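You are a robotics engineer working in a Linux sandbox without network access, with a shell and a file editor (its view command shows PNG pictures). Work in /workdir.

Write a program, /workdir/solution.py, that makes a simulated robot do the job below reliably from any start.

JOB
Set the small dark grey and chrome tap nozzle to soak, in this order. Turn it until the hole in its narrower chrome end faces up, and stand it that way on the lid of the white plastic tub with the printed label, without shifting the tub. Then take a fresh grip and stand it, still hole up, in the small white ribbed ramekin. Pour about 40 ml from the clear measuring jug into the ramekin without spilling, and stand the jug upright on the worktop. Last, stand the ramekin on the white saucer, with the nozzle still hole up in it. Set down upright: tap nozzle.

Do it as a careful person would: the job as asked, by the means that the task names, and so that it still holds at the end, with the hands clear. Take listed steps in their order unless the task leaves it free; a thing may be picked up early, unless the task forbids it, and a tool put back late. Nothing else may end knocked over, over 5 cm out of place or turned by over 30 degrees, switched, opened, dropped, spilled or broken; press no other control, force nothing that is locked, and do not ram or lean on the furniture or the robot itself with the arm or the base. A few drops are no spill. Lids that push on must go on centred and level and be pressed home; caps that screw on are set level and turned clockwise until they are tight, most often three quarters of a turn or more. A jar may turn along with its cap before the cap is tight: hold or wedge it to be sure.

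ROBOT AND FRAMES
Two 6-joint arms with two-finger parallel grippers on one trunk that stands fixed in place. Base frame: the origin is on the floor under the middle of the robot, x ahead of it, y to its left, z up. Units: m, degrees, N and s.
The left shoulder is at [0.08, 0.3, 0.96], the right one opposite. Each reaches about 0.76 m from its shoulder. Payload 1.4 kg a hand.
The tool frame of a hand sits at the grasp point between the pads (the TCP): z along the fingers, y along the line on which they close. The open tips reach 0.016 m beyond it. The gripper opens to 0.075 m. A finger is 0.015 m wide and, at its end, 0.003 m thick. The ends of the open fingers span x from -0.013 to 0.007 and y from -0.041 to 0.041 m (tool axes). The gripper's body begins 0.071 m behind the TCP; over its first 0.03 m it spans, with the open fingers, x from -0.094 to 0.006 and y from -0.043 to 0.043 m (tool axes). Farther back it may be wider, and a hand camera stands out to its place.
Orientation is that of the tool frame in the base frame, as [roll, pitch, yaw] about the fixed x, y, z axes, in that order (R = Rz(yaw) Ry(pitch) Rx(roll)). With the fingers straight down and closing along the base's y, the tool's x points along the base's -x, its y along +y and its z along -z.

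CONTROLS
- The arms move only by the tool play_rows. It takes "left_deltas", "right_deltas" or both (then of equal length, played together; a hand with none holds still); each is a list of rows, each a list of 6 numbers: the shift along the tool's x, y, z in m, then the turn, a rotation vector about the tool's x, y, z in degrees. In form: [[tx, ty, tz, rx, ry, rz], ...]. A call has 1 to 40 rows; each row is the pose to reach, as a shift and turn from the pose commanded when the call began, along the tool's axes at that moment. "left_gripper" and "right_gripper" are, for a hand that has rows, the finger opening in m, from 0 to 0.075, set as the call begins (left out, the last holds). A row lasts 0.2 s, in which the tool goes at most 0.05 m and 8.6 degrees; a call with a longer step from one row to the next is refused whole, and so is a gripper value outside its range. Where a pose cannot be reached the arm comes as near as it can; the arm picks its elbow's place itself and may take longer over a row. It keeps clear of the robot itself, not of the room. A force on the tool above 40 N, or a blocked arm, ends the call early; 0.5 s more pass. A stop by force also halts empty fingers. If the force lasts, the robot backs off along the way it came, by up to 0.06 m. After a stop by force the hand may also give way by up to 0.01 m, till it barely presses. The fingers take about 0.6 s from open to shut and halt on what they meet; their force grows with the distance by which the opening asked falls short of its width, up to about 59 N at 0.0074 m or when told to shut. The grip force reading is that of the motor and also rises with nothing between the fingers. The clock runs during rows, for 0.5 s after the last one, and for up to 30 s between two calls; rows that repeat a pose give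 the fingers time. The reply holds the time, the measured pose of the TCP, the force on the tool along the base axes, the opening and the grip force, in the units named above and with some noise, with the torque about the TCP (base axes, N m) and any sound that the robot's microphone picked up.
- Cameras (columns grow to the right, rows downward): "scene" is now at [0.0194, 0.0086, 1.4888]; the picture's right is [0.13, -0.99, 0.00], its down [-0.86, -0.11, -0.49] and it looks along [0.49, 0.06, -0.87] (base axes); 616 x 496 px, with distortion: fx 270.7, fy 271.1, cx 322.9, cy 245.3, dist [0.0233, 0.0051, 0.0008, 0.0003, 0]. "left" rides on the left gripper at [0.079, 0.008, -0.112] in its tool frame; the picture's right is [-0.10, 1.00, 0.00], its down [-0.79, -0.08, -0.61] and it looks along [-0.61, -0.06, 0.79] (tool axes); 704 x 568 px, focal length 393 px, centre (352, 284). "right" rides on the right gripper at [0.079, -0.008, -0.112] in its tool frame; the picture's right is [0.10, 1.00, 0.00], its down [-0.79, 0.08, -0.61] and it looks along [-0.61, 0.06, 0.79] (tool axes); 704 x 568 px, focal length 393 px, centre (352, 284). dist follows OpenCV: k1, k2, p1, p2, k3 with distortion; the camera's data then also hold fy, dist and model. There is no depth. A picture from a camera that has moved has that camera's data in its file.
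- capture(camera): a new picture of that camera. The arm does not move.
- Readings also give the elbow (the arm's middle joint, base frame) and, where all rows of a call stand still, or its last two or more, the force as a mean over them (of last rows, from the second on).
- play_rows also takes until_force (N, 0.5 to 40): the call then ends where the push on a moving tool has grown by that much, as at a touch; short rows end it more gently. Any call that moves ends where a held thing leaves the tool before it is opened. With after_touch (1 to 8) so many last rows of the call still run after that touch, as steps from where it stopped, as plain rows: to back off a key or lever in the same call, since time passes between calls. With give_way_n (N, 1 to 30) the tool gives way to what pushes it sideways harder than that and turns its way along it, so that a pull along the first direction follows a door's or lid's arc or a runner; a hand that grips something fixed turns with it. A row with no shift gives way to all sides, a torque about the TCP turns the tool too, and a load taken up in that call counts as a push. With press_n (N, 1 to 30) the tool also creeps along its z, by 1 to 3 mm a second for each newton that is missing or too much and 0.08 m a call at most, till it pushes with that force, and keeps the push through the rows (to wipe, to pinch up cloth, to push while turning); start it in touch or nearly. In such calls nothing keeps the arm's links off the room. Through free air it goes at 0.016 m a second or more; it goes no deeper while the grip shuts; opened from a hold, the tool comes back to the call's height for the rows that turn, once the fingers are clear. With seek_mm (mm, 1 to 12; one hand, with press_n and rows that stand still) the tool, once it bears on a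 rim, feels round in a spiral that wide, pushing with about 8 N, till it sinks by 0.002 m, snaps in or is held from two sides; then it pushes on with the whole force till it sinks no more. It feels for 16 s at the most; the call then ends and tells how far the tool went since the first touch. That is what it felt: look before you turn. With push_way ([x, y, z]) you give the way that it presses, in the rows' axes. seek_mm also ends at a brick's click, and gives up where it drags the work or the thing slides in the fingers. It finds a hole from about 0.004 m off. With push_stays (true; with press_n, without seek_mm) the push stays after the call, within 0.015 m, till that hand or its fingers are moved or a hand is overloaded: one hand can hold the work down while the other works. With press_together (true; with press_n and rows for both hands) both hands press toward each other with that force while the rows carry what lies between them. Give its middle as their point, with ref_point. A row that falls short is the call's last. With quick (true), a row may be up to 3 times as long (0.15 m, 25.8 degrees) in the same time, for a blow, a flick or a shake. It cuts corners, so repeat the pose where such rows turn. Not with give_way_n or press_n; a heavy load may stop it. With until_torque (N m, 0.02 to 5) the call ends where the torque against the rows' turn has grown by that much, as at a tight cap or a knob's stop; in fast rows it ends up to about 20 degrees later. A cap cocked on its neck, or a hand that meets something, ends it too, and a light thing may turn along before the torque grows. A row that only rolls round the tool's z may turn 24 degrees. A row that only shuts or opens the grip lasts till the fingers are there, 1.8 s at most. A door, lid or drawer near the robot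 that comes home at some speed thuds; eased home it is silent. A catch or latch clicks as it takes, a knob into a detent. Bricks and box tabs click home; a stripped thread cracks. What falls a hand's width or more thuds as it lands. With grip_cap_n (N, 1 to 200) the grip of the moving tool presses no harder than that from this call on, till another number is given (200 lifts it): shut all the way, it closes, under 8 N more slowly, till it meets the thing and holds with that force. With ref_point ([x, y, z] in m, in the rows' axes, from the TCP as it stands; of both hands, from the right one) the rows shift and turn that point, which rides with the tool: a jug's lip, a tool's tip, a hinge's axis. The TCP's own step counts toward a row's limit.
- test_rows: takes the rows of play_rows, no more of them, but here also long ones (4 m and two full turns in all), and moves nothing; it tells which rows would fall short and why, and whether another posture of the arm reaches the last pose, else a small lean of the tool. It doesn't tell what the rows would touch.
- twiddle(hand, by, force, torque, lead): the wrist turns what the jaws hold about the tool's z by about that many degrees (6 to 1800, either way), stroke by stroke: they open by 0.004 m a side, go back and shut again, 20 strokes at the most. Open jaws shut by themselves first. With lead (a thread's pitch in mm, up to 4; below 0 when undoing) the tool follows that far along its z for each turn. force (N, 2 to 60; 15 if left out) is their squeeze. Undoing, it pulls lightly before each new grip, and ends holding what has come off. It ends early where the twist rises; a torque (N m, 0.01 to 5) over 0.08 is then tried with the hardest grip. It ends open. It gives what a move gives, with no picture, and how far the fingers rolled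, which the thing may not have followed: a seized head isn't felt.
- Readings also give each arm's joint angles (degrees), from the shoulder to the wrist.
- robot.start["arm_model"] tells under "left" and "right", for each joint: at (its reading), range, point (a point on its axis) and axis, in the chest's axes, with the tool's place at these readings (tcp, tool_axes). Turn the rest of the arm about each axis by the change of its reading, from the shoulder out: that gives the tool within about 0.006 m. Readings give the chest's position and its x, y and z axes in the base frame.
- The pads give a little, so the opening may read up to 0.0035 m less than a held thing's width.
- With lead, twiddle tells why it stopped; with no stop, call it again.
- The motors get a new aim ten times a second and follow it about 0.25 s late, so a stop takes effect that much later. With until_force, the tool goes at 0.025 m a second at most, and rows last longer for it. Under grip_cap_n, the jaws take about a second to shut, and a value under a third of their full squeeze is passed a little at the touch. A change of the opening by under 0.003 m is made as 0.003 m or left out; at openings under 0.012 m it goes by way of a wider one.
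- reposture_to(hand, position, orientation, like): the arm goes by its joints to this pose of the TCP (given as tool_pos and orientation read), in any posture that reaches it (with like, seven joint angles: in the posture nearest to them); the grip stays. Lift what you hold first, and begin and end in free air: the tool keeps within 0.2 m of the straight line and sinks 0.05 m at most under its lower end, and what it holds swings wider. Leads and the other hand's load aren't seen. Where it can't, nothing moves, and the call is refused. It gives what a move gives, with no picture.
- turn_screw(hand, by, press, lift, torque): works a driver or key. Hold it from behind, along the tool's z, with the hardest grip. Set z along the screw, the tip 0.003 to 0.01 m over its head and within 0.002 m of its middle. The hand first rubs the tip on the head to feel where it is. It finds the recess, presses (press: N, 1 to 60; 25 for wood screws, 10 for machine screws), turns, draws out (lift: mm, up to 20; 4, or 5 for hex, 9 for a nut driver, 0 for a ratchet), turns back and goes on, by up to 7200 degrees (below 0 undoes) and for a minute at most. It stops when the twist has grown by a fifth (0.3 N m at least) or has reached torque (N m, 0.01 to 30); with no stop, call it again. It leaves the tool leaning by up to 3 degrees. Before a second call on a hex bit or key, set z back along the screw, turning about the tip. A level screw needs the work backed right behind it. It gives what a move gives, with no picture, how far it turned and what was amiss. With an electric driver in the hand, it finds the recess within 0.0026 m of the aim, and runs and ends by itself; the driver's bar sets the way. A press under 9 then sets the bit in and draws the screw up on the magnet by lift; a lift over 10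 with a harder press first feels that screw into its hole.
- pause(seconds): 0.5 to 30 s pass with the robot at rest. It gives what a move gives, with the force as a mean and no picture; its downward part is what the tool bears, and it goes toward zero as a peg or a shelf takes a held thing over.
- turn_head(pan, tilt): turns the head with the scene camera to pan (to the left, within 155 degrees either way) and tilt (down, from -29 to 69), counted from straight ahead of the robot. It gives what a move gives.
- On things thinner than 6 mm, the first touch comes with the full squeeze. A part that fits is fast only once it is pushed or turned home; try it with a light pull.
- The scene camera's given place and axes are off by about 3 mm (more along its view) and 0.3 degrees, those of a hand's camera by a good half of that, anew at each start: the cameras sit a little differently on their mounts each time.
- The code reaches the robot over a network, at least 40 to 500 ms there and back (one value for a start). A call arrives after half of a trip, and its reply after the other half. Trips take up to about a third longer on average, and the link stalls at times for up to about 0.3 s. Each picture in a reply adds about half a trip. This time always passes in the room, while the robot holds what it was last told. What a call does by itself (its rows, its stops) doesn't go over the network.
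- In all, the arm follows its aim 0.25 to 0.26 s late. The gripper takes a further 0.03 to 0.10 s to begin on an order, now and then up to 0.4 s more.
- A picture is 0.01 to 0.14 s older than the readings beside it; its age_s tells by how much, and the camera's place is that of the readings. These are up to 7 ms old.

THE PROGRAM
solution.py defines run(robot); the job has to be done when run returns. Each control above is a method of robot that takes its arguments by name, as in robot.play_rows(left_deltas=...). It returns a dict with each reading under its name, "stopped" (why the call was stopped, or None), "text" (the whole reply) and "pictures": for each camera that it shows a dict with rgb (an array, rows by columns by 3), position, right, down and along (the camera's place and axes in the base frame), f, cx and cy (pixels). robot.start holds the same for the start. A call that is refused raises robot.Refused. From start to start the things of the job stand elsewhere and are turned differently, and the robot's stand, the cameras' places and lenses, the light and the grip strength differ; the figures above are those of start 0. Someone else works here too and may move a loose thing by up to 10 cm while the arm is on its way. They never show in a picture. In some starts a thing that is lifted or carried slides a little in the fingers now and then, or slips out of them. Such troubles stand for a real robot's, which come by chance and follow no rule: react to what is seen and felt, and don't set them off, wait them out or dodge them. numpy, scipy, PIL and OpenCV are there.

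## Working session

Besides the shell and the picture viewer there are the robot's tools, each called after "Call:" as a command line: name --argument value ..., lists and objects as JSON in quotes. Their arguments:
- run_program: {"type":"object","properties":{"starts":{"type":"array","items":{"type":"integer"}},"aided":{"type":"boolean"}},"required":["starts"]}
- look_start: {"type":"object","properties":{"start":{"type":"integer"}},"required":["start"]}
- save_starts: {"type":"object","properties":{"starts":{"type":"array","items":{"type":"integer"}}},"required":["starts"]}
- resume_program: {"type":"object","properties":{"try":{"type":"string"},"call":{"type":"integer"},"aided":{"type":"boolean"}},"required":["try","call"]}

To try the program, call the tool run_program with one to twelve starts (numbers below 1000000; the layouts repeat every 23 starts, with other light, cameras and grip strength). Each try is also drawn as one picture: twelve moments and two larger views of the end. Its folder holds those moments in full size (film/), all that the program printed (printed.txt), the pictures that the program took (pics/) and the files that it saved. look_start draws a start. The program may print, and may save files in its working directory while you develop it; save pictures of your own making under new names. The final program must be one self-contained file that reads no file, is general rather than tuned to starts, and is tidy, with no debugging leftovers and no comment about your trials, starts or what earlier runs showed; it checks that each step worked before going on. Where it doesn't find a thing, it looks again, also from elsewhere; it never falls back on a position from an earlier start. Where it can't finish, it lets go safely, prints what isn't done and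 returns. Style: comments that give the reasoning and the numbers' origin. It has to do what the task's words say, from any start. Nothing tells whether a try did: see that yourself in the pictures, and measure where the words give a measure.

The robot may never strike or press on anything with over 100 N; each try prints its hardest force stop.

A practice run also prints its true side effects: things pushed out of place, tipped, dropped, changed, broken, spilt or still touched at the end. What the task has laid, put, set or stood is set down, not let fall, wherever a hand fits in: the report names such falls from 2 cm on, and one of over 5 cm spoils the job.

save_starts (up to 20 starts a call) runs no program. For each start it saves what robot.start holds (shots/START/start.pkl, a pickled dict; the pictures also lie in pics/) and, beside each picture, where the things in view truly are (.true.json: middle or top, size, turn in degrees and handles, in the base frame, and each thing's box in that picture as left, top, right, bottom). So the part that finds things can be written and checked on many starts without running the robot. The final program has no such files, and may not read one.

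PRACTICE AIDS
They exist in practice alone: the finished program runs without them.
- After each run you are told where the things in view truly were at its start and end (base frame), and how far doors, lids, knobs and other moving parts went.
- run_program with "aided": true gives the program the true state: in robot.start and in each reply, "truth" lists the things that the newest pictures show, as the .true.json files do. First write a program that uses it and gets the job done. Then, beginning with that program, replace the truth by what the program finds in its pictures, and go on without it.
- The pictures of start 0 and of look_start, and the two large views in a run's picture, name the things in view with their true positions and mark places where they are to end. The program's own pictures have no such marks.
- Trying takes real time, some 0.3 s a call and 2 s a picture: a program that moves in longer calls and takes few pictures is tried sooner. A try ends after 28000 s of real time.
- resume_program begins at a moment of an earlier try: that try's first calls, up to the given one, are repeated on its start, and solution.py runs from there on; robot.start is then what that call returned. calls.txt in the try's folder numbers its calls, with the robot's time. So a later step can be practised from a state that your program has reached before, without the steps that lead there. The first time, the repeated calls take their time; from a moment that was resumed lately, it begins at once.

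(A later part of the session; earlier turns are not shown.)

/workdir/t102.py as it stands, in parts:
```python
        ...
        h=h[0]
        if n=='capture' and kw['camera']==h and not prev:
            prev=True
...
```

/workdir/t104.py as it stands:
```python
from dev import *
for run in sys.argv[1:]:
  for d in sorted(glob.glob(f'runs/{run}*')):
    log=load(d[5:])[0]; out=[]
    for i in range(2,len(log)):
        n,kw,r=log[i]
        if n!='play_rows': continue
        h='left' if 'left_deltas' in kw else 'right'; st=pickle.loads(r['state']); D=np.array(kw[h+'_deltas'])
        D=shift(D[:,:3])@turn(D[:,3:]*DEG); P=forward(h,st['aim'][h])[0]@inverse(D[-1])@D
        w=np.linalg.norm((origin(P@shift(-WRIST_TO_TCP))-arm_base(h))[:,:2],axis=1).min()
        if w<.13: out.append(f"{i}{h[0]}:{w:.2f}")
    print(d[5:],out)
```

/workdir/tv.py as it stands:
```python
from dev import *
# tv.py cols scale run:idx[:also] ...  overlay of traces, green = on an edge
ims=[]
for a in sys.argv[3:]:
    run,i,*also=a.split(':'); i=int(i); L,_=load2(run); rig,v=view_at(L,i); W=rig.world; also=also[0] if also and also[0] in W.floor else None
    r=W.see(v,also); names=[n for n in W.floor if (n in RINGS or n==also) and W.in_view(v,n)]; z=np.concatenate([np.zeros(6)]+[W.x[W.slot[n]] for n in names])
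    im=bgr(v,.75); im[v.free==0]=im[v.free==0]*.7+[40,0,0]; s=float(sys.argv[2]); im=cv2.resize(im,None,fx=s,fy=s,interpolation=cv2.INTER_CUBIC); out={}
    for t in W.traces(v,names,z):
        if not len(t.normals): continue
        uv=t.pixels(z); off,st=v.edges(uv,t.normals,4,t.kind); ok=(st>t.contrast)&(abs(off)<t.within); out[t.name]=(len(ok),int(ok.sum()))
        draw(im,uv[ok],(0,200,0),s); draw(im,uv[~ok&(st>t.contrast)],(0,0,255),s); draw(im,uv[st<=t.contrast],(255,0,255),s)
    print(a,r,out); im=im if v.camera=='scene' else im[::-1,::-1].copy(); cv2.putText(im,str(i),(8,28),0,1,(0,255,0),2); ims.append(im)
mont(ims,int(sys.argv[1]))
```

Call:
run_program --starts '[150,151,152,153,154,155,156,157,158,159,160,166]' --aided false

```text
start 150: the program ran to its end; ended at 533 s after 245 calls; force stops 0; side effects: none; picture: runs/039_start150/film.png
truly, at the start (base frame, m): tap nozzle middle [0.555, -0.302, 0.876], turned 159.0 degrees; tub lid middle [0.499, -0.061, 0.936], turned -77.0 degrees; ramekin top [0.453, 0.073, 0.858], turned 143.0 degrees; measuring jug middle [0.446, 0.282, 0.922], turned -68.0 degrees; ramekin middle [0.453, 0.073, 0.873], turned 143.0 degrees; right worktop top [0.72, -0.15, 0.85], turned -90.0 degrees; used saucer top [0.709, -0.077, 0.856], turned -141.0 degrees; noodle bowl middle [0.55, -0.3, 0.892], turned -90.0 degrees; scouring paste tub middle [0.499, -0.061, 0.896], turned -77.0 degrees; left food cupboard door middle [0.429, -0.251, 0.486], turned to 0.0 degrees (shut 0.0, open 108.0)
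truly, at the end (base frame, m): tap nozzle middle [0.712, -0.069, 0.895], turned -56.0 degrees; tub lid middle [0.499, -0.061, 0.936], turned -77.0 degrees; ramekin top [0.714, -0.077, 0.867], turned 135.0 degrees; measuring jug middle [0.446, 0.304, 0.922], turned 46.0 degrees; ramekin middle [0.713, -0.077, 0.882], turned 135.0 degrees; right worktop top [0.72, -0.15, 0.85], turned -90.0 degrees; used saucer top [0.709, -0.076, 0.856], turned -143.0 degrees
truly, parts that move: left food cupboard door turns from 0 (shut) to 108 (open) degrees: 0 at the start, 0 to 0 on the way, 0 at the end; top drawer slides from 0 (shut) to 575 (open) mm: 0 at the start, 0 to 0 on the way, 0 at the end; kettle switch turns from 0 (shut) to 14 (open) degrees: 0 at the start, 0 to 0 on the way, 0 at the end; kitchen scale tare button slides from 0 (shut) to 2 (open) mm: -0 at the start, -0 to -0 on the way, -0 at the end; kettle lid turns from 0 (shut) to 82 (open) degrees: -0 at the start, -0 to -0 on the way, -0 at the end; second drawer slides from 0 (shut) to 575 (open) mm: 0 at the start, 0 to 0 on the way, 0 at the end
208 poured 42.04800000000005 
245 Done: the nozzle soaks hole up in the ramekin on the saucer, in about 42 ml.

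start 151: the program ran to its end; ended at 792 s after 322 calls; force stops 0; side effects: none; picture: runs/039_start151/film.png
truly, at the start (base frame, m): tap nozzle middle [0.555, -0.302, 0.876], turned 159.0 degrees; tub lid middle [0.494, -0.118, 0.936], turned 167.0 degrees; ramekin top [0.546, 0.066, 0.858], turned -178.0 degrees; measuring jug middle [0.476, 0.331, 0.922], turned 161.0 degrees; ramekin middle [0.546, 0.066, 0.873], turned -178.0 degrees; right worktop top [0.72, -0.15, 0.85], turned -90.0 degrees; used saucer top [0.68, 0.0, 0.856], turned -90.0 degrees; noodle bowl middle [0.55, -0.3, 0.892], turned -90.0 degrees; scouring paste tub middle [0.494, -0.118, 0.896], turned 167.0 degrees; teaspoon middle [0.685, 0.205, 0.857], turned -68.0 degrees; top drawer middle [0.674, 0.25, 0.734], slid to 0.0 (shut 0.0, open 0.575); left food cupboard door middle [0.429, -0.251, 0.486], turned to 0.0 degrees (shut 0.0, open 108.0); tumbler middle [0.715, 0.325, 0.896], turned -90.0 degrees; mug middle [0.695, 0.42, 0.897], turned 145.0 degrees
truly, at the end (base frame, m): tap nozzle middle [0.687, -0.001, 0.896], turned 106.0 degrees; tub lid middle [0.494, -0.118, 0.936], turned 167.0 degrees; ramekin top [0.685, 0.0, 0.867], turned -174.0 degrees; measuring jug middle [0.472, 0.331, 0.922], turned 160.0 degrees; ramekin middle [0.684, 0.0, 0.882], turned -174.0 degrees; right worktop top [0.72, -0.15, 0.85], turned -90.0 degrees; used saucer top [0.68, 0.0, 0.856], turned -89.0 degrees
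truly, parts that move: top drawer slides from 0 (shut) to 575 (open) mm: 0 at the start, 0 to 0 on the way, 0 at the end; left food cupboard door turns from 0 (shut) to 108 (open) degrees: 0 at the start, 0 to 0 on the way, 0 at the end; kettle switch turns from 0 (shut) to 14 (open) degrees: 0 at the start, 0 to 0 on the way, 0 at the end; kettle lid turns from 0 (shut) to 82 (open) degrees: -0 at the start, -0 to -0 on the way, -0 at the end; kitchen scale tare button slides from 0 (shut) to 2 (open) mm: -0 at the start, -0 to -0 on the way, -0 at the end; second drawer slides from 0 (shut) to 575 (open) mm: 0 at the start, 0 to 0 on the way, 0 at the end
72 Trouble (stand the nozzle in the ramekin): the nozzle slipped out of the right hand.
287 poured 39.16800000000005 
322 Done: the nozzle soaks hole up in the ramekin on the saucer, in about 39 ml.

start 152: the program ran to its end; ended at 550 s after 248 calls; force stops 0; side effects: none; picture: runs/039_start152/film.png
truly, at the start (base frame, m): tap nozzle middle [0.555, -0.352, 0.876], turned 159.0 degrees; tub lid middle [0.486, -0.092, 0.936], turned 33.0 degrees; ramekin top [0.485, 0.031, 0.858], turned 94.0 degrees; measuring jug middle [0.489, 0.195, 0.922], turned -165.0 degrees; ramekin middle [0.485, 0.031, 0.873], turned 94.0 degrees; right worktop top [0.72, -0.2, 0.85], turned -90.0 degrees; used saucer top [0.677, -0.099, 0.856], turned 175.0 degrees; noodle bowl middle [0.55, -0.35, 0.892], turned -90.0 degrees; scouring paste tub middle [0.486, -0.092, 0.896], turned 33.0 degrees; mug middle [0.695, 0.37, 0.897], turned 145.0 degrees; tumbler middle [0.715, 0.275, 0.896], turned -90.0 degrees; top drawer middle [0.674, 0.2, 0.734], slid to 0.0 (shut 0.0, open 0.575); left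 food cupboard door middle [0.429, -0.301, 0.486], turned to 0.0 degrees (shut 0.0, open 108.0); saucer middle [0.677, -0.099, 0.86], turned 175.0 degrees; teaspoon middle [0.685, 0.155, 0.857], turned -68.0 degrees; sink plug middle [0.688, 0.483, 0.865], turned -90.0 degrees
truly, at the end (base frame, m): tap nozzle middle [0.676, -0.102, 0.895], turned -22.0 degrees; tub lid middle [0.486, -0.092, 0.936], turned 33.0 degrees; ramekin top [0.674, -0.099, 0.866], turned 121.0 degrees; measuring jug middle [0.489, 0.214, 0.922], turned 113.0 degrees; ramekin middle [0.675, -0.099, 0.881], turned 121.0 degrees; right worktop top [0.72, -0.2, 0.85], turned -90.0 degrees; used saucer top [0.677, -0.099, 0.856], turned 175.0 degrees
truly, parts that move: top drawer slides from 0 (shut) to 575 (open) mm: 0 at the start, 0 to 0 on the way, 0 at the end; left food cupboard door turns from 0 (shut) to 108 (open) degrees: 0 at the start, 0 to 0 on the way, 0 at the end; kettle switch turns from 0 (shut) to 14 (open) degrees: 0 at the start, 0 to 0 on the way, 0 at the end; kettle lid turns from 0 (shut) to 82 (open) degrees: -0 at the start, -0 to -0 on the way, -0 at the end; kitchen scale tare button slides from 0 (shut) to 2 (open) mm: -0 at the start, -0 to -0 on the way, -0 at the end; electric pot heat dial turns from 210 (shut) to 0 (open) degrees: 210 at the start, 210 to 210 on the way, 210 at the end; second drawer slides from 0 (shut) to 575 (open) mm: 0 at the start, 0 to 0 on the way, 0 at the end
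212 poured 38.20800000000005 
248 Done: the nozzle soaks hole up in the ramekin on the saucer, in about 38 ml.

start 153: the program ran to its end; ended at 488 s after 238 calls; force stops 0; side effects: none; picture: runs/039_start153/film.png
truly, at the start (base frame, m): tap nozzle middle [0.555, -0.302, 0.876], turned 159.0 degrees; tub lid middle [0.464, -0.105, 0.936], turned -8.0 degrees; ramekin top [0.457, 0.028, 0.858], turned -131.0 degrees; measuring jug middle [0.477, 0.241, 0.922], turned 166.0 degrees; ramekin middle [0.457, 0.028, 0.873], turned -131.0 degrees; right worktop top [0.72, -0.15, 0.85], turned -90.0 degrees; used saucer top [0.699, -0.094, 0.856], turned -102.0 degrees; noodle bowl middle [0.55, -0.3, 0.892], turned -90.0 degrees; scouring paste tub middle [0.464, -0.105, 0.896], turned -8.0 degrees; mug middle [0.695, 0.42, 0.897], turned 145.0 degrees; sink plug middle [0.688, 0.533, 0.865], turned -90.0 degrees; tumbler middle [0.715, 0.325, 0.896], turned -90.0 degrees; top drawer middle [0.674, 0.25, 0.734], slid to 0.0 (shut 0.0, open 0.575); teaspoon middle [0.685, 0.205, 0.857], turned -68.0 degrees; left food cupboard door middle [0.429, -0.251, 0.486], turned to 0.0 degrees (shut 0.0, open 108.0); second drawer middle [0.674, 0.25, 0.6], slid to 0.0 (shut 0.0, open 0.575)
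truly, at the end (base frame, m): tap nozzle middle [0.703, -0.093, 0.895], turned -55.0 degrees; tub lid middle [0.464, -0.105, 0.936], turned -8.0 degrees; ramekin top [0.704, -0.095, 0.866], turned -137.0 degrees; measuring jug middle [0.486, 0.253, 0.922], turned 93.0 degrees; ramekin middle [0.703, -0.095, 0.881], turned -137.0 degrees; right worktop top [0.72, -0.15, 0.85], turned -90.0 degrees; used saucer top [0.699, -0.094, 0.856], turned -102.0 degrees
truly, parts that move: top drawer slides from 0 (shut) to 575 (open) mm: 0 at the start, 0 to 0 on the way, 0 at the end; left food cupboard door turns from 0 (shut) to 108 (open) degrees: 0 at the start, 0 to 0 on the way, 0 at the end; second drawer slides from 0 (shut) to 575 (open) mm: 0 at the start, 0 to 0 on the way, 0 at the end; kettle switch turns from 0 (shut) to 14 (open) degrees: 0 at the start, 0 to 0 on the way, 0 at the end; kettle lid turns from 0 (shut) to 82 (open) degrees: -0 at the start, -0 to -0 on the way, -0 at the end; kitchen scale tare button slides from 0 (shut) to 2 (open) mm: -0 at the start, -0 to -0 on the way, -0 at the end
204 poured 40.12800000000005 
238 Done: the nozzle soaks hole up in the ramekin on the saucer, in about 40 ml.

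start 154: the program ran to its end; ended at 543 s after 256 calls; force stops 0; side effects: none; picture: runs/039_start154/film.png
truly, at the start (base frame, m): tap nozzle middle [0.555, -0.202, 0.876], turned 159.0 degrees; tub lid middle [0.457, -0.028, 0.936], turned 160.0 degrees; ramekin top [0.508, 0.109, 0.858], turned 105.0 degrees; measuring jug middle [0.479, 0.277, 0.922], turned 107.0 degrees; ramekin middle [0.508, 0.109, 0.873], turned 105.0 degrees; right worktop top [0.72, -0.05, 0.85], turned -90.0 degrees; used saucer top [0.672, 0.0, 0.856], turned -15.0 degrees; noodle bowl middle [0.55, -0.2, 0.892], turned -90.0 degrees; scouring paste tub middle [0.457, -0.028, 0.896], turned 160.0 degrees; rice bowl middle [0.52, -0.61, 0.884], turned -90.0 degrees; teaspoon middle [0.685, 0.305, 0.857], turned -68.0 degrees; top drawer middle [0.674, 0.35, 0.734], slid to 0.0 (shut 0.0, open 0.575); tumbler middle [0.715, 0.425, 0.896], turned -90.0 degrees; left food cupboard door middle [0.429, -0.151, 0.486], turned to 0.0 degrees (shut 0.0, open 108.0)
truly, at the end (base frame, m): tap nozzle middle [0.676, -0.003, 0.893], turned -40.0 degrees; tub lid middle [0.457, -0.028, 0.936], turned 160.0 degrees; ramekin top [0.673, 0.001, 0.864], turned 106.0 degrees; measuring jug middle [0.475, 0.279, 0.922], turned 105.0 degrees; ramekin middle [0.673, 0.001, 0.879], turned 106.0 degrees; right worktop top [0.72, -0.05, 0.85], turned -90.0 degrees; used saucer top [0.672, 0.0, 0.856], turned -15.0 degrees
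truly, parts that move: top drawer slides from 0 (shut) to 575 (open) mm: 0 at the start, 0 to 0 on the way, 0 at the end; left food cupboard door turns from 0 (shut) to 108 (open) degrees: 0 at the start, 0 to 0 on the way, 0 at the end; kettle switch turns from 0 (shut) to 14 (open) degrees: 0 at the start, 0 to 0 on the way, 0 at the end; kettle lid turns from 0 (shut) to 82 (open) degrees: -0 at the start, -0 to -0 on the way, -0 at the end; kitchen scale tare button slides from 0 (shut) to 2 (open) mm: -0 at the start, -0 to -0 on the way, -0 at the end; second drawer slides from 0 (shut) to 575 (open) mm: 0 at the start, 0 to 0 on the way, 0 at the end
107 Trouble (pour 40 ml into the ramekin and stand the jug up): the jug is not where it was.
220 poured 42.04800000000005 
256 Done: the nozzle soaks hole up in the ramekin on the saucer, in about 42 ml.

start 155: the program ran to its end; ended at 615 s after 263 calls; force stops 0; side effects: none; picture: runs/039_start155/film.png
truly, at the start (base frame, m): tap nozzle middle [0.555, -0.302, 0.876], turned 159.0 degrees; tub lid middle [0.534, -0.132, 0.936], turned -153.0 degrees; ramekin top [0.423, 0.042, 0.858], turned 169.0 degrees; measuring jug middle [0.531, 0.289, 0.922], turned -89.0 degrees; ramekin middle [0.423, 0.042, 0.873], turned 169.0 degrees; right worktop top [0.72, -0.15, 0.85], turned -90.0 degrees; used saucer top [0.709, -0.055, 0.856], turned 4.0 degrees; noodle bowl middle [0.55, -0.3, 0.892], turned -90.0 degrees; scouring paste tub middle [0.534, -0.132, 0.896], turned -153.0 degrees; top drawer middle [0.674, 0.25, 0.734], slid to 0.0 (shut 0.0, open 0.575); teaspoon middle [0.685, 0.205, 0.857], turned -68.0 degrees; tumbler middle [0.715, 0.325, 0.896], turned -90.0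 degrees; mug middle [0.695, 0.42, 0.897], turned 145.0 degrees; left food cupboard door middle [0.429, -0.251, 0.486], turned to 0.0 degrees (shut 0.0, open 108.0); sink plug middle [0.688, 0.533, 0.865], turned -90.0 degrees
truly, at the end (base frame, m): tap nozzle middle [0.711, -0.057, 0.893], turned -60.0 degrees; tub lid middle [0.534, -0.132, 0.936], turned -153.0 degrees; ramekin top [0.711, -0.056, 0.864], turned 173.0 degrees; measuring jug middle [0.514, 0.314, 0.922], turned 164.0 degrees; ramekin middle [0.711, -0.056, 0.879], turned 173.0 degrees; right worktop top [0.72, -0.15, 0.85], turned -90.0 degrees; used saucer top [0.71, -0.056, 0.856], turned 6.0 degrees
truly, parts that move: top drawer slides from 0 (shut) to 575 (open) mm: 0 at the start, 0 to 0 on the way, 0 at the end; left food cupboard door turns from 0 (shut) to 108 (open) degrees: 0 at the start, 0 to 0 on the way, 0 at the end; kettle switch turns from 0 (shut) to 14 (open) degrees: 0 at the start, 0 to 0 on the way, 0 at the end; kitchen scale tare button slides from 0 (shut) to 2 (open) mm: -0 at the start, -0 to -0 on the way, -0 at the end; kettle lid turns from 0 (shut) to 82 (open) degrees: -0 at the start, -0 to -0 on the way, -0 at the end; second drawer slides from 0 (shut) to 575 (open) mm: 0 at the start, 0 to 0 on the way, 0 at the end
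228 poured 41.08800000000005 
263 Done: the nozzle soaks hole up in the ramekin on the saucer, in about 41 ml.

start 156: the program ran to its end; ended at 479 s after 224 calls; force stops 0; side effects: none; picture: runs/039_start156/film.png
truly, at the start (base frame, m): tap nozzle middle [0.505, -0.302, 0.876], turned 159.0 degrees; tub lid middle [0.438, -0.095, 0.936], turned -34.0 degrees; ramekin top [0.491, 0.096, 0.858], turned -85.0 degrees; measuring jug middle [0.431, 0.349, 0.922], turned 124.0 degrees; ramekin middle [0.491, 0.096, 0.873], turned -85.0 degrees; right worktop top [0.67, -0.15, 0.85], turned -90.0 degrees; used saucer top [0.63, 0.0, 0.856], turned -90.0 degrees; teaspoon middle [0.635, 0.205, 0.857], turned -68.0 degrees; noodle bowl middle [0.5, -0.3, 0.892], turned -90.0 degrees; top drawer middle [0.624, 0.25, 0.734], slid to 0.0 (shut 0.0, open 0.575); tumbler middle [0.665, 0.325, 0.896], turned -90.0 degrees; saucer middle [0.63, 0.0, 0.86], turned -90.0 degrees; scouring paste tub middle [0.438, -0.095, 0.896], turned -34.0 degrees; mug middle [0.645, 0.42, 0.897], turned 145.0 degrees; second drawer middle [0.624, 0.25, 0.6], slid to 0.0 (shut 0.0, open 0.575); draining tray middle [0.878, 0.26, 0.856], turned -90.0 degrees
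truly, at the end (base frame, m): tap nozzle middle [0.635, 0.004, 0.895], turned -75.0 degrees; tub lid middle [0.438, -0.095, 0.936], turned -34.0 degrees; ramekin top [0.633, -0.005, 0.867], turned -92.0 degrees; measuring jug middle [0.429, 0.351, 0.922], turned 125.0 degrees; ramekin middle [0.633, -0.004, 0.882], turned -92.0 degrees; right worktop top [0.67, -0.15, 0.85], turned -90.0 degrees; used saucer top [0.63, 0.0, 0.856], turned -90.0 degrees
truly, parts that move: top drawer slides from 0 (shut) to 575 (open) mm: 0 at the start, 0 to 0 on the way, 0 at the end; second drawer slides from 0 (shut) to 575 (open) mm: 0 at the start, 0 to 0 on the way, 0 at the end; left food cupboard door turns from 0 (shut) to 108 (open) degrees: 0 at the start, 0 to 0 on the way, 0 at the end; kettle switch turns from 0 (shut) to 14 (open) degrees: 0 at the start, 0 to 0 on the way, 0 at the end; kettle lid turns from 0 (shut) to 82 (open) degrees: -0 at the start, -0 to -0 on the way, -0 at the end; kitchen scale tare button slides from 0 (shut) to 2 (open) mm: -0 at the start, -0 to -0 on the way, -0 at the end
190 poured 40.12800000000005 
224 Done: the nozzle soaks hole up in the ramekin on the saucer, in about 40 ml.

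start 157: the program ran to its end; ended at 533 s after 246 calls; force stops 0; side effects: none; picture: runs/039_start157/film.png
truly, at the start (base frame, m): tap nozzle middle [0.555, -0.302, 0.876], turned 159.0 degrees; tub lid middle [0.532, -0.097, 0.936], turned 102.0 degrees; ramekin top [0.52, 0.043, 0.858], turned 58.0 degrees; measuring jug middle [0.5, 0.263, 0.922], turned -60.0 degrees; ramekin middle [0.52, 0.043, 0.873], turned 58.0 degrees; right worktop top [0.72, -0.15, 0.85], turned -90.0 degrees; used saucer top [0.699, -0.057, 0.856], turned -88.0 degrees; noodle bowl middle [0.55, -0.3, 0.892], turned -90.0 degrees; scouring paste tub middle [0.532, -0.097, 0.896], turned 102.0 degrees; top drawer middle [0.674, 0.25, 0.734], slid to 0.0 (shut 0.0, open 0.575); teaspoon middle [0.685, 0.205, 0.857], turned -68.0 degrees; tumbler middle [0.715, 0.325, 0.896], turned -90.0 degrees; mug middle [0.695, 0.42, 0.897], turned 145.0 degrees; left food cupboard door middle [0.429, -0.251, 0.486], turned to 0.0 degrees (shut 0.0, open 108.0); sink plug middle [0.688, 0.533, 0.865], turned -90.0 degrees
truly, at the end (base frame, m): tap nozzle middle [0.698, -0.056, 0.893], turned -60.0 degrees; tub lid middle [0.532, -0.097, 0.936], turned 102.0 degrees; ramekin top [0.7, -0.056, 0.864], turned 58.0 degrees; measuring jug middle [0.506, 0.285, 0.922], turned 47.0 degrees; ramekin middle [0.7, -0.056, 0.879], turned 58.0 degrees; right worktop top [0.72, -0.15, 0.85], turned -90.0 degrees; used saucer top [0.699, -0.057, 0.856], turned -88.0 degrees
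truly, parts that move: top drawer slides from 0 (shut) to 575 (open) mm: 0 at the start, 0 to 0 on the way, 0 at the end; left food cupboard door turns from 0 (shut) to 108 (open) degrees: 0 at the start, 0 to 0 on the way, 0 at the end; kettle switch turns from 0 (shut) to 14 (open) degrees: 0 at the start, 0 to 0 on the way, 0 at the end; kitchen scale tare button slides from 0 (shut) to 2 (open) mm: -0 at the start, -0 to -0 on the way, -0 at the end; kettle lid turns from 0 (shut) to 82 (open) degrees: -0 at the start, -0 to -0 on the way, -0 at the end; second drawer slides from 0 (shut) to 575 (open) mm: 0 at the start, 0 to 0 on the way, 0 at the end
210 poured 37.24800000000005 
246 Done: the nozzle soaks hole up in the ramekin on the saucer, in about 37 ml.

start 158: the program ran to its end; ended at 515 s after 244 calls; force stops 0; side effects: none; picture: runs/039_start158/film.png
truly, at the start (base frame, m): tap nozzle middle [0.555, -0.352, 0.876], turned 159.0 degrees; tub lid middle [0.462, -0.181, 0.936], turned -4.0 degrees; ramekin top [0.443, 0.022, 0.858], turned 131.0 degrees; measuring jug middle [0.522, 0.233, 0.922], turned -69.0 degrees; ramekin middle [0.443, 0.022, 0.873], turned 131.0 degrees; right worktop top [0.72, -0.2, 0.85], turned -90.0 degrees; used saucer top [0.627, -0.105, 0.856], turned 28.0 degrees; rice bowl middle [0.52, -0.76, 0.884], turned -90.0 degrees; noodle bowl middle [0.55, -0.35, 0.892], turned -90.0 degrees; mug middle [0.695, 0.37, 0.897], turned 145.0 degrees; scouring paste tub middle [0.462, -0.181, 0.896], turned -4.0 degrees; tumbler middle [0.715, 0.275, 0.896], turned -90.0 degrees; top drawer middle [0.674, 0.2, 0.734], slid to 0.0 (shut 0.0, open 0.575); teaspoon middle [0.685, 0.155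, 0.857], turned -68.0 degrees; sink plug middle [0.688, 0.483, 0.865], turned -90.0 degrees; right food cupboard door middle [0.429, -0.699, 0.486], turned to 0.0 degrees (shut 0.0, open 108.0)
truly, at the end (base frame, m): tap nozzle middle [0.628, -0.11, 0.893], turned -49.0 degrees; tub lid middle [0.462, -0.181, 0.936], turned -4.0 degrees; ramekin top [0.627, -0.107, 0.864], turned 131.0 degrees; measuring jug middle [0.534, 0.251, 0.922], turned 57.0 degrees; ramekin middle [0.627, -0.107, 0.879], turned 131.0 degrees; right worktop top [0.72, -0.2, 0.85], turned -90.0 degrees; used saucer top [0.627, -0.105, 0.856], turned 28.0 degrees
truly, parts that move: top drawer slides from 0 (shut) to 575 (open) mm: 0 at the start, 0 to 0 on the way, 0 at the end; right food cupboard door turns from 0 (shut) to 108 (open) degrees: 0 at the start, 0 to 0 on the way, 0 at the end; kettle switch turns from 0 (shut) to 14 (open) degrees: 0 at the start, 0 to 0 on the way, 0 at the end; kettle lid turns from 0 (shut) to 82 (open) degrees: -0 at the start, -0 to -0 on the way, -0 at the end; kitchen scale tare button slides from 0 (shut) to 2 (open) mm: -0 at the start, -0 to -0 on the way, -0 at the end; second drawer slides from 0 (shut) to 575 (open) mm: 0 at the start, 0 to 0 on the way, 0 at the end
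211 poured 43.96800000000005 
244 Done: the nozzle soaks hole up in the ramekin on the saucer, in about 44 ml.

start 159: the program ran to its end; ended at 448 s after 225 calls; force stops 0; side effects: none; picture: runs/039_start159/film.png
truly, at the start (base frame, m): tap nozzle middle [0.505, -0.402, 0.876], turned 159.0 degrees; tub lid middle [0.378, -0.178, 0.936], turned -47.0 degrees; ramekin top [0.413, -0.032, 0.858], turned -126.0 degrees; measuring jug middle [0.452, 0.139, 0.922], turned 85.0 degrees; ramekin middle [0.413, -0.032, 0.873], turned -126.0 degrees; right worktop top [0.67, -0.25, 0.85], turned -90.0 degrees; used saucer top [0.609, -0.099, 0.856], turned -98.0 degrees; mug middle [0.645, 0.32, 0.897], turned 145.0 degrees; tumbler middle [0.665, 0.225, 0.896], turned -90.0 degrees; noodle bowl middle [0.5, -0.4, 0.892], turned -90.0 degrees; rice bowl middle [0.47, -0.81, 0.884], turned -90.0 degrees; top drawer middle [0.624, 0.15, 0.734], slid to 0.0 (shut 0.0, open 0.575); teaspoon middle [0.635, 0.105, 0.857], turned -68.0 degrees; sponge middle [0.76, 0.435, 0.866]; second drawer middle [0.624, 0.15, 0.6], slid to 0.0 (shut 0.0, open 0.575); scouring paste tub middle [0.378, -0.178, 0.896], turned -47.0 degrees
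truly, at the end (base frame, m): tap nozzle middle [0.61, -0.098, 0.893], turned 52.0 degrees; tub lid middle [0.378, -0.178, 0.936], turned -47.0 degrees; ramekin top [0.61, -0.1, 0.864], turned -126.0 degrees; measuring jug middle [0.461, 0.136, 0.922], turned 76.0 degrees; ramekin middle [0.61, -0.1, 0.879], turned -126.0 degrees; right worktop top [0.67, -0.25, 0.85], turned -90.0 degrees; used saucer top [0.609, -0.099, 0.856], turned -98.0 degrees
truly, parts that move: top drawer slides from 0 (shut) to 575 (open) mm: 0 at the start, 0 to 0 on the way, 0 at the end; second drawer slides from 0 (shut) to 575 (open) mm: 0 at the start, 0 to 0 on the way, 0 at the end; right food cupboard door turns from 0 (shut) to 108 (open) degrees: 0 at the start, 0 to 0 on the way, 0 at the end; kettle switch turns from 0 (shut) to 14 (open) degrees: 0 at the start, 0 to 0 on the way, 0 at the end; kettle lid turns from 0 (shut) to 82 (open) degrees: -0 at the start, -0 to -0 on the way, -0 at the end; kitchen scale tare button slides from 0 (shut) to 2 (open) mm: -0 at the start, -0 to -0 on the way, -0 at the end
189 poured 42.04800000000005 
225 Done: the nozzle soaks hole up in the ramekin on the saucer, in about 42 ml.

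start 160: the program ran to its end; ended at 561 s after 244 calls; force stops 0; side effects: none; picture: runs/039_start160/film.png
truly, at the start (base frame, m): tap nozzle middle [0.555, -0.302, 0.876], turned 159.0 degrees; tub lid middle [0.423, -0.109, 0.936], turned 118.0 degrees; ramekin top [0.512, 0.054, 0.858], turned 122.0 degrees; measuring jug middle [0.463, 0.276, 0.922], turned 160.0 degrees; ramekin middle [0.512, 0.054, 0.873], turned 122.0 degrees; right worktop top [0.72, -0.15, 0.85], turned -90.0 degrees; used saucer top [0.709, -0.09, 0.856], turned 118.0 degrees; scouring paste tub middle [0.423, -0.109, 0.896], turned 118.0 degrees; noodle bowl middle [0.55, -0.3, 0.892], turned -90.0 degrees; mug middle [0.695, 0.42, 0.897], turned 145.0 degrees; sink plug middle [0.688, 0.533, 0.865], turned -90.0 degrees; tumbler middle [0.715, 0.325, 0.896], turned -90.0 degrees; top drawer middle [0.674, 0.25, 0.734], slid to 0.0 (shut 0.0, open 0.575); teaspoon middle [0.685, 0.205, 0.857], turned -68.0 degrees; left food cupboard door middle [0.429, -0.251, 0.486], turned to 0.0 degrees (shut 0.0, open 108.0); second drawer middle [0.674, 0.25, 0.6], slid to 0.0 (shut 0.0, open 0.575)
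truly, at the end (base frame, m): tap nozzle middle [0.711, -0.091, 0.895], turned -65.0 degrees; tub lid middle [0.423, -0.109, 0.936], turned 118.0 degrees; ramekin top [0.711, -0.09, 0.866], turned 126.0 degrees; measuring jug middle [0.477, 0.294, 0.922], turned 96.0 degrees; ramekin middle [0.711, -0.09, 0.881], turned 126.0 degrees; right worktop top [0.72, -0.15, 0.85], turned -90.0 degrees; used saucer top [0.709, -0.09, 0.856], turned 118.0 degrees
truly, parts that move: top drawer slides from 0 (shut) to 575 (open) mm: 0 at the start, 0 to 0 on the way, 0 at the end; left food cupboard door turns from 0 (shut) to 108 (open) degrees: 0 at the start, 0 to 0 on the way, 0 at the end; second drawer slides from 0 (shut) to 575 (open) mm: 0 at the start, 0 to 0 on the way, 0 at the end; kettle switch turns from 0 (shut) to 14 (open) degrees: 0 at the start, 0 to 0 on the way, 0 at the end; kettle lid turns from 0 (shut) to 82 (open) degrees: -0 at the start, -0 to -0 on the way, -0 at the end; kitchen scale tare button slides from 0 (shut) to 2 (open) mm: -0 at the start, -0 to -0 on the way, -0 at the end
206 poured 43.00800000000005 
244 Done: the nozzle soaks hole up in the ramekin on the saucer, in about 43 ml.

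start 166: the program ran to its end; ended at 549 s after 241 calls; force stops 0; side effects: none; picture: runs/039_start166/film.png
truly, at the start (base frame, m): tap nozzle middle [0.555, -0.302, 0.876], turned 159.0 degrees; tub lid middle [0.418, -0.032, 0.936], turned -178.0 degrees; ramekin top [0.552, 0.063, 0.858], turned 160.0 degrees; measuring jug middle [0.496, 0.259, 0.922], turned -100.0 degrees; ramekin middle [0.552, 0.063, 0.873], turned 160.0 degrees; right worktop top [0.72, -0.15, 0.85], turned -90.0 degrees; used saucer top [0.685, -0.087, 0.856], turned 4.0 degrees; noodle bowl middle [0.55, -0.3, 0.892], turned -90.0 degrees; scouring paste tub middle [0.418, -0.032, 0.896], turned -178.0 degrees; top drawer middle [0.674, 0.25, 0.734], slid to 0.0 (shut 0.0, open 0.575); teaspoon middle [0.685, 0.205, 0.857], turned -68.0 degrees; tumbler middle [0.715, 0.325, 0.896], turned -90.0 degrees; mug middle [0.695, 0.42, 0.897], turned 145.0 degrees; left food cupboard door middle [0.429, -0.251, 0.486], turned to 0.0 degrees (shut 0.0, open 108.0); saucer middle [0.685, -0.087, 0.86], turned 4.0 degrees; sink plug middle [0.688, 0.533, 0.865], turned -90.0 degrees
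truly, at the end (base frame, m): tap nozzle middle [0.684, -0.089, 0.893], turned 46.0 degrees; tub lid middle [0.418, -0.032, 0.936], turned -178.0 degrees; ramekin top [0.683, -0.089, 0.864], turned 112.0 degrees; measuring jug middle [0.486, 0.29, 0.922], turned 130.0 degrees; ramekin middle [0.683, -0.089, 0.879], turned 112.0 degrees; right worktop top [0.72, -0.15, 0.85], turned -90.0 degrees; used saucer top [0.685, -0.087, 0.856], turned 4.0 degrees
truly, parts that move: top drawer slides from 0 (shut) to 575 (open) mm: 0 at the start, 0 to 0 on the way, 0 at the end; left food cupboard door turns from 0 (shut) to 108 (open) degrees: 0 at the start, 0 to 0 on the way, 0 at the end; kettle switch turns from 0 (shut) to 14 (open) degrees: 0 at the start, 0 to 0 on the way, 0 at the end; kettle lid turns from 0 (shut) to 82 (open) degrees: -0 at the start, -0 to -0 on the way, -0 at the end; kitchen scale tare button slides from 0 (shut) to 2 (open) mm: -0 at the start, -0 to -0 on the way, -0 at the end; second drawer slides from 0 (shut) to 575 (open) mm: 0 at the start, 0 to 0 on the way, 0 at the end
207 poured 40.12800000000005 
241 Done: the nozzle soaks hole up in the ramekin on the saucer, in about 40 ml.
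```

```bash
cd /workdir; awk '$1>=55 && $1<=160' runs/039_start151/dbg.txt | cut -c1-190; echo; awk '$1>=95 && $1<=135' runs/039_start154/dbg.txt | cut -c1-150; for d in runs/039*; do echo $d $(grep -E "poured|volume|height" $d/dbg.txt | awk '{printf "%s %.3f ", $2,$3}'); done; python t104.py 039; sed -i 's/and not prev:/and (prev:=prev+1)==2:/; /^            prev=True/d' t102.py; python t102.py 039 | grep -v hold
```

```text
57 nozzle tub [ 0.5016 -0.1193  0.945 ] [(np.float64(0.81), array([ 0.499 , -0.121 , -0.0031])), (np.float64(0.56), array([ 0.4781, -0.1157,  2.0735]))] 
63 nozzle tub [ 0.5016 -0.1192  0.945 ] [(np.float64(0.82), array([ 0.4991, -0.1206,  0.002 ])), (np.float64(0.57), array([ 0.5271, -0.1091, -2.766 ]))] 
63 plan 45.0 0.0 29.999999999999996 0.0 1.0 0.8500000461935997
69   at [0.3828 0.13   1.2612] [ 0.0873 -0.1448 -0.1908] [ 0.499  -0.1208  0.945 ] 
70 gap 0.0308 
72 Trouble (stand the nozzle in the ramekin): the nozzle slipped out of the right hand.
79 nozzle ramekin [0.5539 0.0646 0.858 ] [(np.float64(0.53), array([ 0.5549,  0.0566, -0.0057])), (np.float64(0.47), array([ 0.5558,  0.084 , -0.3581]))] 
82 nozzle ramekin [0.5539 0.0646 0.858 ] [(np.float64(0.55), array([ 0.5568,  0.0516, -0.0055])), (np.float64(0.54), array([ 0.5559,  0.0843, -0.3499]))] 
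85 nozzle saucer [ 0.6883 -0.0017  0.856 ] [(0.0, None), (np.float64(0.25), array([ 0.7443, -0.0061,  0.8823]))] 
88 nozzle saucer [ 0.6884 -0.0017  0.856 ] [(0.0, None), (0.0, None)] 
91 nozzle tub [ 0.5017 -0.1192  0.945 ] [(0.0, None), (0.0, None)] 
94 nozzle tub [ 0.5017 -0.1192  0.945 ] [(0.0, None), (0.0, None)] 
97 nozzle None [0.4128 0.0356 0.85  ] [(np.float64(0.47), array([ 0.4701,  0.0741, -0.005 ])), (np.float64(0.6), array([ 0.4807, -0.0434, -2.0831]))] 
100 nozzle None [ 0.4807 -0.0434  0.85  ] [(np.float64(0.32), array([ 0.5104, -0.06  , -0.0082])), (np.float64(0.66), array([ 0.4814, -0.0433, -2.1053]))] 
106 nozzle None [ 0.4962 -0.0185  0.85  ] [(np.float64(0.33), array([ 0.5001, -0.0569, -0.0111])), (np.float64(0.69), array([ 0.481 , -0.0434, -2.0746]))] 
109 nozzle None [ 0.481  -0.0434  0.85  ] [(np.float64(0.38), array([ 0.4975, -0.0582,  0.0088])), (np.float64(0.66), array([ 0.4814, -0.0434, -2.1102]))] 
109 plan 80.0 180.0 29.999999999999996 10.0 -0.875000003259629 0.8793023515179385
109 free 1.050288588864916 0.04 None [ 0.4479 -0.0225  0.8715] [-0.9615 -0.2576 -0.0958]
114   at [-0.2438  1.5826  0.4314] [ 0.0545 -0.0263 -0.0472] [ 0.4957 -0.0185  0.8715] 
115 gap 0.042 
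115    withdraw 4 [8 8 8 8 8] [-3.75  -3.    -2.625 -1.875 -1.   ]
122    press [-0.4602 -1.3891 -0.6428] -0.1
124 stood [ 0.4474 -0.0239  0.8708] 95.4486710920105 
128 nozzle None [ 0.4464 -0.0203  0.85  ] [(np.float64(0.28), array([ 0.412 , -0.0437, -0.0019])), (np.float64(0.72), array([ 0.4193, -0.0236, -3.033 ]))] 
131 nozzle None [ 0.4193 -0.0236  0.85  ] [(np.float64(0.34), array([ 0.4136, -0.0028, -0.0065])), (np.float64(0.75), array([ 0.4191, -0.0233, -3.0339]))] 
131 plan 80.0 180.0 0.0 0.0 0.6652906378545742 0.7155740118732427
136   at [ 0.4322 -0.3467 -0.0005] [ 0.1347  0.0446 -0.1701] [ 0.448  -0.0196  0.8715] 
137 gap 0.0324 
142   confirm tub right 0 {'bowl': True, 'saucer': True, 'ramekin': True} [-0.0097  0.0045]
143   confirm tub scene 0 {'bowl': True} [-0.026   0.0063]
143    aside [-0.12 -0.04  0.  ] 0.9166666666666666 26
146   confirm tub right 1 {'bowl': True, 'saucer': True, 'tub': True} [-0.027  0.   ]
149   hold nozzle [-0.4129 -0.2357  1.1398] [0.3755 0.023  2.0987] 0.88
149   est [ 0.5052 -0.1169  1.0214] 4.403730743748271 
153    press [-0.4425 -0.1489  0.5376] 0.5
155 stood [ 0.5012 -0.1194  0.9465] 3.25144140774009 
156 left 
159 nozzle tub [ 0.5016 -0.1193  0.945 ] [(np.float64(0.77), array([ 0.499 , -0.1201,  0.0028])), (np.float64(0.63), array([ 0.5273, -0.1086, -2.7749]))] 
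159 plan 45.0 0.0 20.0 0.0 1.0 0.8500000461935997

95   jug [0.4888 0.2601 1.8682] 0.9666666666666667 0.8666666666666667 
98   confirm jug left 0 {} [0. 0.]
99   confirm jug scene 0 {'bowl': True, 'saucer': True, 'tub': True, 'ramekin': True, 'jug': False} [-0.085   0.0111]
99    aside [-0.12  0.    0.08] 1.0 30
102   confirm jug left 1 {'jug': False} [-0.085   0.0111]
103   confirm jug scene 1 {'bowl': True, 'saucer': True, 'tub': True, 'ramekin': True, 'jug': False} [-0.1023  0.0151]
103    aside [ 0.   -0.08  0.  ] 1.0 36
106   confirm jug left 2 {'jug': False} [-0.1023  0.0151]
107   confirm jug scene 2 {'bowl': True, 'saucer': True, 'tub': True, 'ramekin': True, 'jug': False} [-0.1124  0.0136]
107 Trouble (pour 40 ml into the ramekin and stand the jug up): the jug is not where it was.
111 nozzle ramekin [0.5127 0.1061 0.858 ] [(np.float64(1.0), array([0.5109, 0.1063, 0.0103])), (np.float64(0.52), array([0.4998, 0.1025, 2.9727]))] 
115   jug [0.4881 0.2602 1.8493] 0.9 1.0 
118   jug [0.4885 0.2599 1.8689] 0.9666666666666667 0.8666666666666667 
121   confirm jug left 0 {} [0. 0.]
122   confirm jug scene 0 {'bowl': True, 'saucer': True, 'tub': True, 'ramekin': True, 'jug': False} [-0.0074  0.0011]
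122    aside [-0.12  0.    0.08] 0.875 30
125   confirm jug left 1 {'jug': False} [-0.0074  0.0011]
126   confirm jug scene 1 {'bowl': True, 'saucer': True, 'tub': True, 'ramekin': True, 'jug': False} [-0.008  0.001]
126    aside [ 0.   -0.08  0.  ] 1.0 34
129   confirm jug left 2 {'jug': False} [-0.008  0.001]
130   confirm jug scene 2 {'bowl': True, 'saucer': True, 'tub': True, 'ramekin': True, 'jug': False} [-0.0036 -0.0034]
135   confirm jug left 0 {} [0. 0.]
runs/039_start150 poured 42.048 volume 41.088 height 0.036 volume 48.768
runs/039_start151 poured 39.168 volume 39.168 height 0.036 volume 43.968
runs/039_start152 poured 38.208 volume 42.048 height 0.037 volume 35.328
runs/039_start153 poured 40.128 volume 41.088 height 0.037 volume 47.808
runs/039_start154 poured 42.048 volume 43.968 height 0.038 volume 40.128
runs/039_start155 poured 41.088 volume 40.128 height 0.039 volume 34.368
runs/039_start156 poured 40.128 volume 41.088 height 0.036 volume 29.568
runs/039_start157 poured 37.248 volume 38.208 height 0.038 volume 35.328
runs/039_start158 poured 43.968 volume 43.008 height 0.036 volume 40.128
runs/039_start159 poured 42.048 volume 43.008 height 0.036 volume 40.128
runs/039_start160 poured 43.008 volume 43.008 height 0.038 volume 47.808
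runs/039_start166 poured 40.128 volume 42.048 height 0.036 volume 37.248
039_start150 []
039_start151 []
039_start152 []
039_start153 []
039_start154 ['100l:0.11', '104l:0.12', '108l:0.11', '113l:0.12', '123l:0.11', '127l:0.12', '131l:0.11', '132l:0.12']
039_start155 []
039_start156 ['98l:0.13', '187l:0.12']
039_start157 []
039_start158 []
039_start159 []
039_start160 []
039_start166 []
039_start150 229 r gap 8.0 p56 est low 56 tilt 2.0 | fit low 51 mid 58 tilt 8.3 |  [26, 35, 35, 67, 58]
039_start151 309 r gap 8.0 p62 est low 57 tilt 2.2 | fit low 55 mid 57 tilt 2.7 |  [23, 35, 35, 58]
039_start152 235 r gap 8.6 p50 est low 55 tilt 2.0 | fit low 53 mid 56 tilt 4.0 |  [28, 32, 36, 38, 56]
039_start153 223 r gap 8.4 p57 est low 38 tilt 0.1 | fit low 35 mid 37 tilt 2.6 |  [28, 35, 36, 38]
039_start154 240 r gap 7.8 p58 est low 44 tilt 0.9 | fit low 40 mid 43 tilt 4.6 |  [21, 33, 33, 38, 46]
039_start155 247 r gap 8.5 p63 est low 61 tilt 2.4 | fit low 55 mid 60 tilt 7.1 |  [28, 35, 37, 61]
039_start156 212 r gap 8.3 p56 est low 54 tilt 1.7 | fit low 52 mid 56 tilt 4.9 |  [29, 41, 32, 33, 55]
039_start157 233 r gap 8.0 p62 est low 62 tilt 2.3 | fit low 58 mid 61 tilt 4.4 |  [24, 29, 35, 38, 65]
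039_start158 231 r gap 6.4 p42 est low 52 tilt 2.4 | fit low 51 mid 54 tilt 3.3 |  [31, 33, 36, 54]
039_start159 211 r gap 6.9 p41 est low 50 tilt 1.7 | fit low 51 mid 52 tilt 1.8 |  [31, 36, 36, 51]
039_start160 228 r gap 7.2 p59 est low 57 tilt 2.2 | fit low 54 mid 57 tilt 4.7 |  [24, 31, 36, 38, 60]
039_start166 228 r gap 7.3 p50 est low 55 tilt 2.0 | fit low 55 mid 58 tilt 4.4 |  [33, 33, 56]
```

View /workdir/runs/039_start151/film.png

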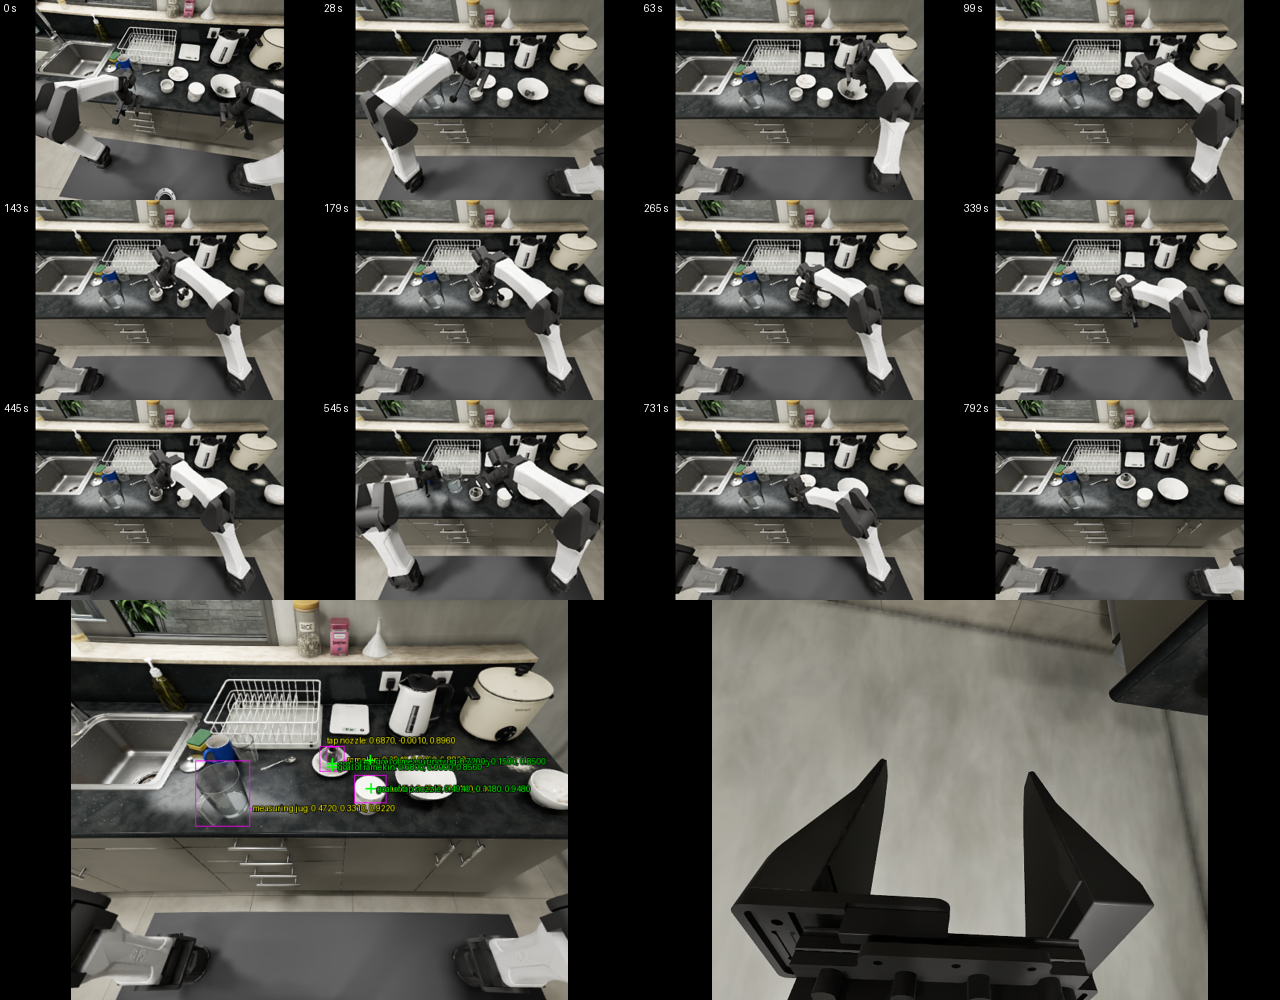

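```bash
cd /workdir; python tv.py 3 0.75 039_start154:95:jug 039_start154:99:jug 039_start154:102:jug 039_start154:106:jug 039_start154:103:jug 039_start154:125:jug 2>&1 | tail; for d in runs/039*; do echo $d; grep -E "hold ramekin|hold wide|slid|height" $d/dbg.txt | awk '$1>195' | cut -c1-110; done | head -70
```

```text
039_start154:95:jug {'saucer': True, 'ramekin': True, 'jug': True} {'saucer': (67, 67), 'ramekin': (54, 54), 'jug': (120, 112)}
039_start154:99:jug {'bowl': True, 'saucer': True, 'tub': True, 'ramekin': True, 'jug': False} {'bowl': (42, 40), 'saucer': (32, 32), 'tub': (28, 27), 'ramekin': (26, 26), 'jug': (120, 63)}
039_start154:102:jug {'jug': False} {'jug': (120, 39)}
039_start154:106:jug {'jug': False} {'jug': (115, 23)}
039_start154:103:jug {'bowl': True, 'saucer': True, 'tub': True, 'ramekin': True, 'jug': False} {'bowl': (42, 40), 'saucer': (32, 32), 'tub': (28, 27), 'ramekin': (26, 26), 'jug': (120, 65)}
039_start154:125:jug {'jug': False} {'jug': (116, 33)}
runs/039_start150
224   hold ramekin [-0.2824 -2.9854 -2.5988] [-3.5995 -2.2767 -1.2777] 0.76
224    height 0.036 0.8845924197458191
230   hold ramekin [-0.0962 -3.2675 -2.1133] [-3.2201 -4.1124 -0.0196] 0.65
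230    slid [-1.1616 -2.4326 -2.258 ]
runs/039_start151
305   hold ramekin [-0.5193  2.4968  0.9582] [-2.226  -0.2522 -0.5661] 0.88
305    height 0.03607769158885107 0.8845000860115692
310   hold ramekin [-0.212   3.5931 -0.034 ] [-0.7381 -0.3395  1.5452] 0.83
310    slid [0.7871 4.8011 0.7087]
runs/039_start152
231   hold ramekin [-1.546   1.553  -0.6539] [-1.4079 -2.3088  1.2823] 0.91
231    height 0.03713350348401508 0.8863288517944197
236   hold ramekin [-1.2536  1.6064 -0.4927] [-1.5233 -2.1637  0.908 ] 0.86
236    slid [-1.4509  2.6247  1.6028]
runs/039_start153
219   hold ramekin [-1.5971 -1.9345 -2.0978] [-1.434  -5.8594  0.1898] 0.71
219    height 0.036587088057534044 0.8846112976942003
224   hold ramekin [-0.5054 -1.9523 -1.4918] [ 0.7641 -2.0367 -3.0309] 0.61
224    slid [ 1.0753 -3.9663  0.2602]
runs/039_start154
235   hold ramekin [-0.2678  2.097  -1.0164] [ 0.8239 -2.546   2.8588] 0.7
235    height 0.03788409998921923 0.8830108510201136
241   hold ramekin [-0.218   2.9482 -1.7815] [ 0.0365 -1.8537  4.8089] 0.78
241    slid [ 2.4237  5.817  -0.6957]
runs/039_start155
243   hold ramekin [-0.3938  1.821  -0.0128] [-1.2073 -3.7766  1.8803] 0.73
243    height 0.03948704265249477 0.8847723501539394
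248   hold ramekin [ 0.0563  1.0513 -1.441 ] [ 0.8718 -4.6496  3.0719] 0.62
248    slid [0.7849 2.7506 0.9242]
runs/039_start156
208   hold ramekin [-1.7996 -1.5471 -3.2534] [-3.133  -4.3568 -0.3778] 0.66
208    height 0.036 0.8821293176219794
213   hold ramekin [-1.4409 -0.685  -0.3697] [ 1.5038 -3.6102  0.298 ] 0.76
213    slid [-2.7036 -0.9657  2.6018]
runs/039_start157
229   hold ramekin [ 0.1227 -2.2789  1.2145] [ 0.7099 -0.3519 -1.2657] 0.76
229    height 0.038006922591151536 0.8853425862656501
234   hold ramekin [ 1.9043 -1.5042 -1.1646] [-2.5412 -1.3434 -1.8787] 0.6
234   hold wide [-3.2063 -0.9049  6.914 ] [-5.2223 -3.3556 -4.9239] 0.79
234    slid [-0.7062 -2.4797  5.3357]
runs/039_start158
227   hold ramekin [-0.201  -0.5959  0.5203] [-0.6325 -1.4008 -0.4157] 0.91
227    height 0.0362045590565356 0.8825545881610037
232   hold ramekin [-0.0638 -0.4063  0.753 ] [-0.5835 -0.9342 -0.5187] 0.8
232    slid [-0.8618 -0.331   1.5151]
runs/039_start159
207   hold ramekin [-0.4481 -1.7101 -0.106 ] [-0.0135 -0.9028  0.7162] 0.86
207    height 0.036 0.8860120937117154
212   hold ramekin [-0.9114 -1.5553 -0.5782] [ 0.4517 -0.093   0.4707] 0.83
212    slid [-1.3081 -1.596  -0.2055]
runs/039_start160
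224   hold ramekin [-0.1464  2.1047 -3.1851] [ 3.9277 -1.7521  1.9225] 0.6
224   hold wide [-1.396   2.0271 -0.8095] [-1.1983 -4.533   1.0454] 0.85
224    height 0.03804312497149628 0.8864119397167988
229   hold ramekin [-0.9545  3.4142 -1.1304] [-1.2175 -1.6487  3.215 ] 0.83
229    slid [0.6814 5.9164 0.7723]
runs/039_start166
224   hold ramekin [-3.1884 -0.3823 -2.4431] [-1.2334 -1.0332  0.8153] 0.65
224    height 0.036 0.8829601268977448
229   hold ramekin [-2.5941  0.9941  0.194 ] [-2.8835 -2.5652 -2.2842] 0.86
229    slid [-5.3033  1.05    3.5513]
```

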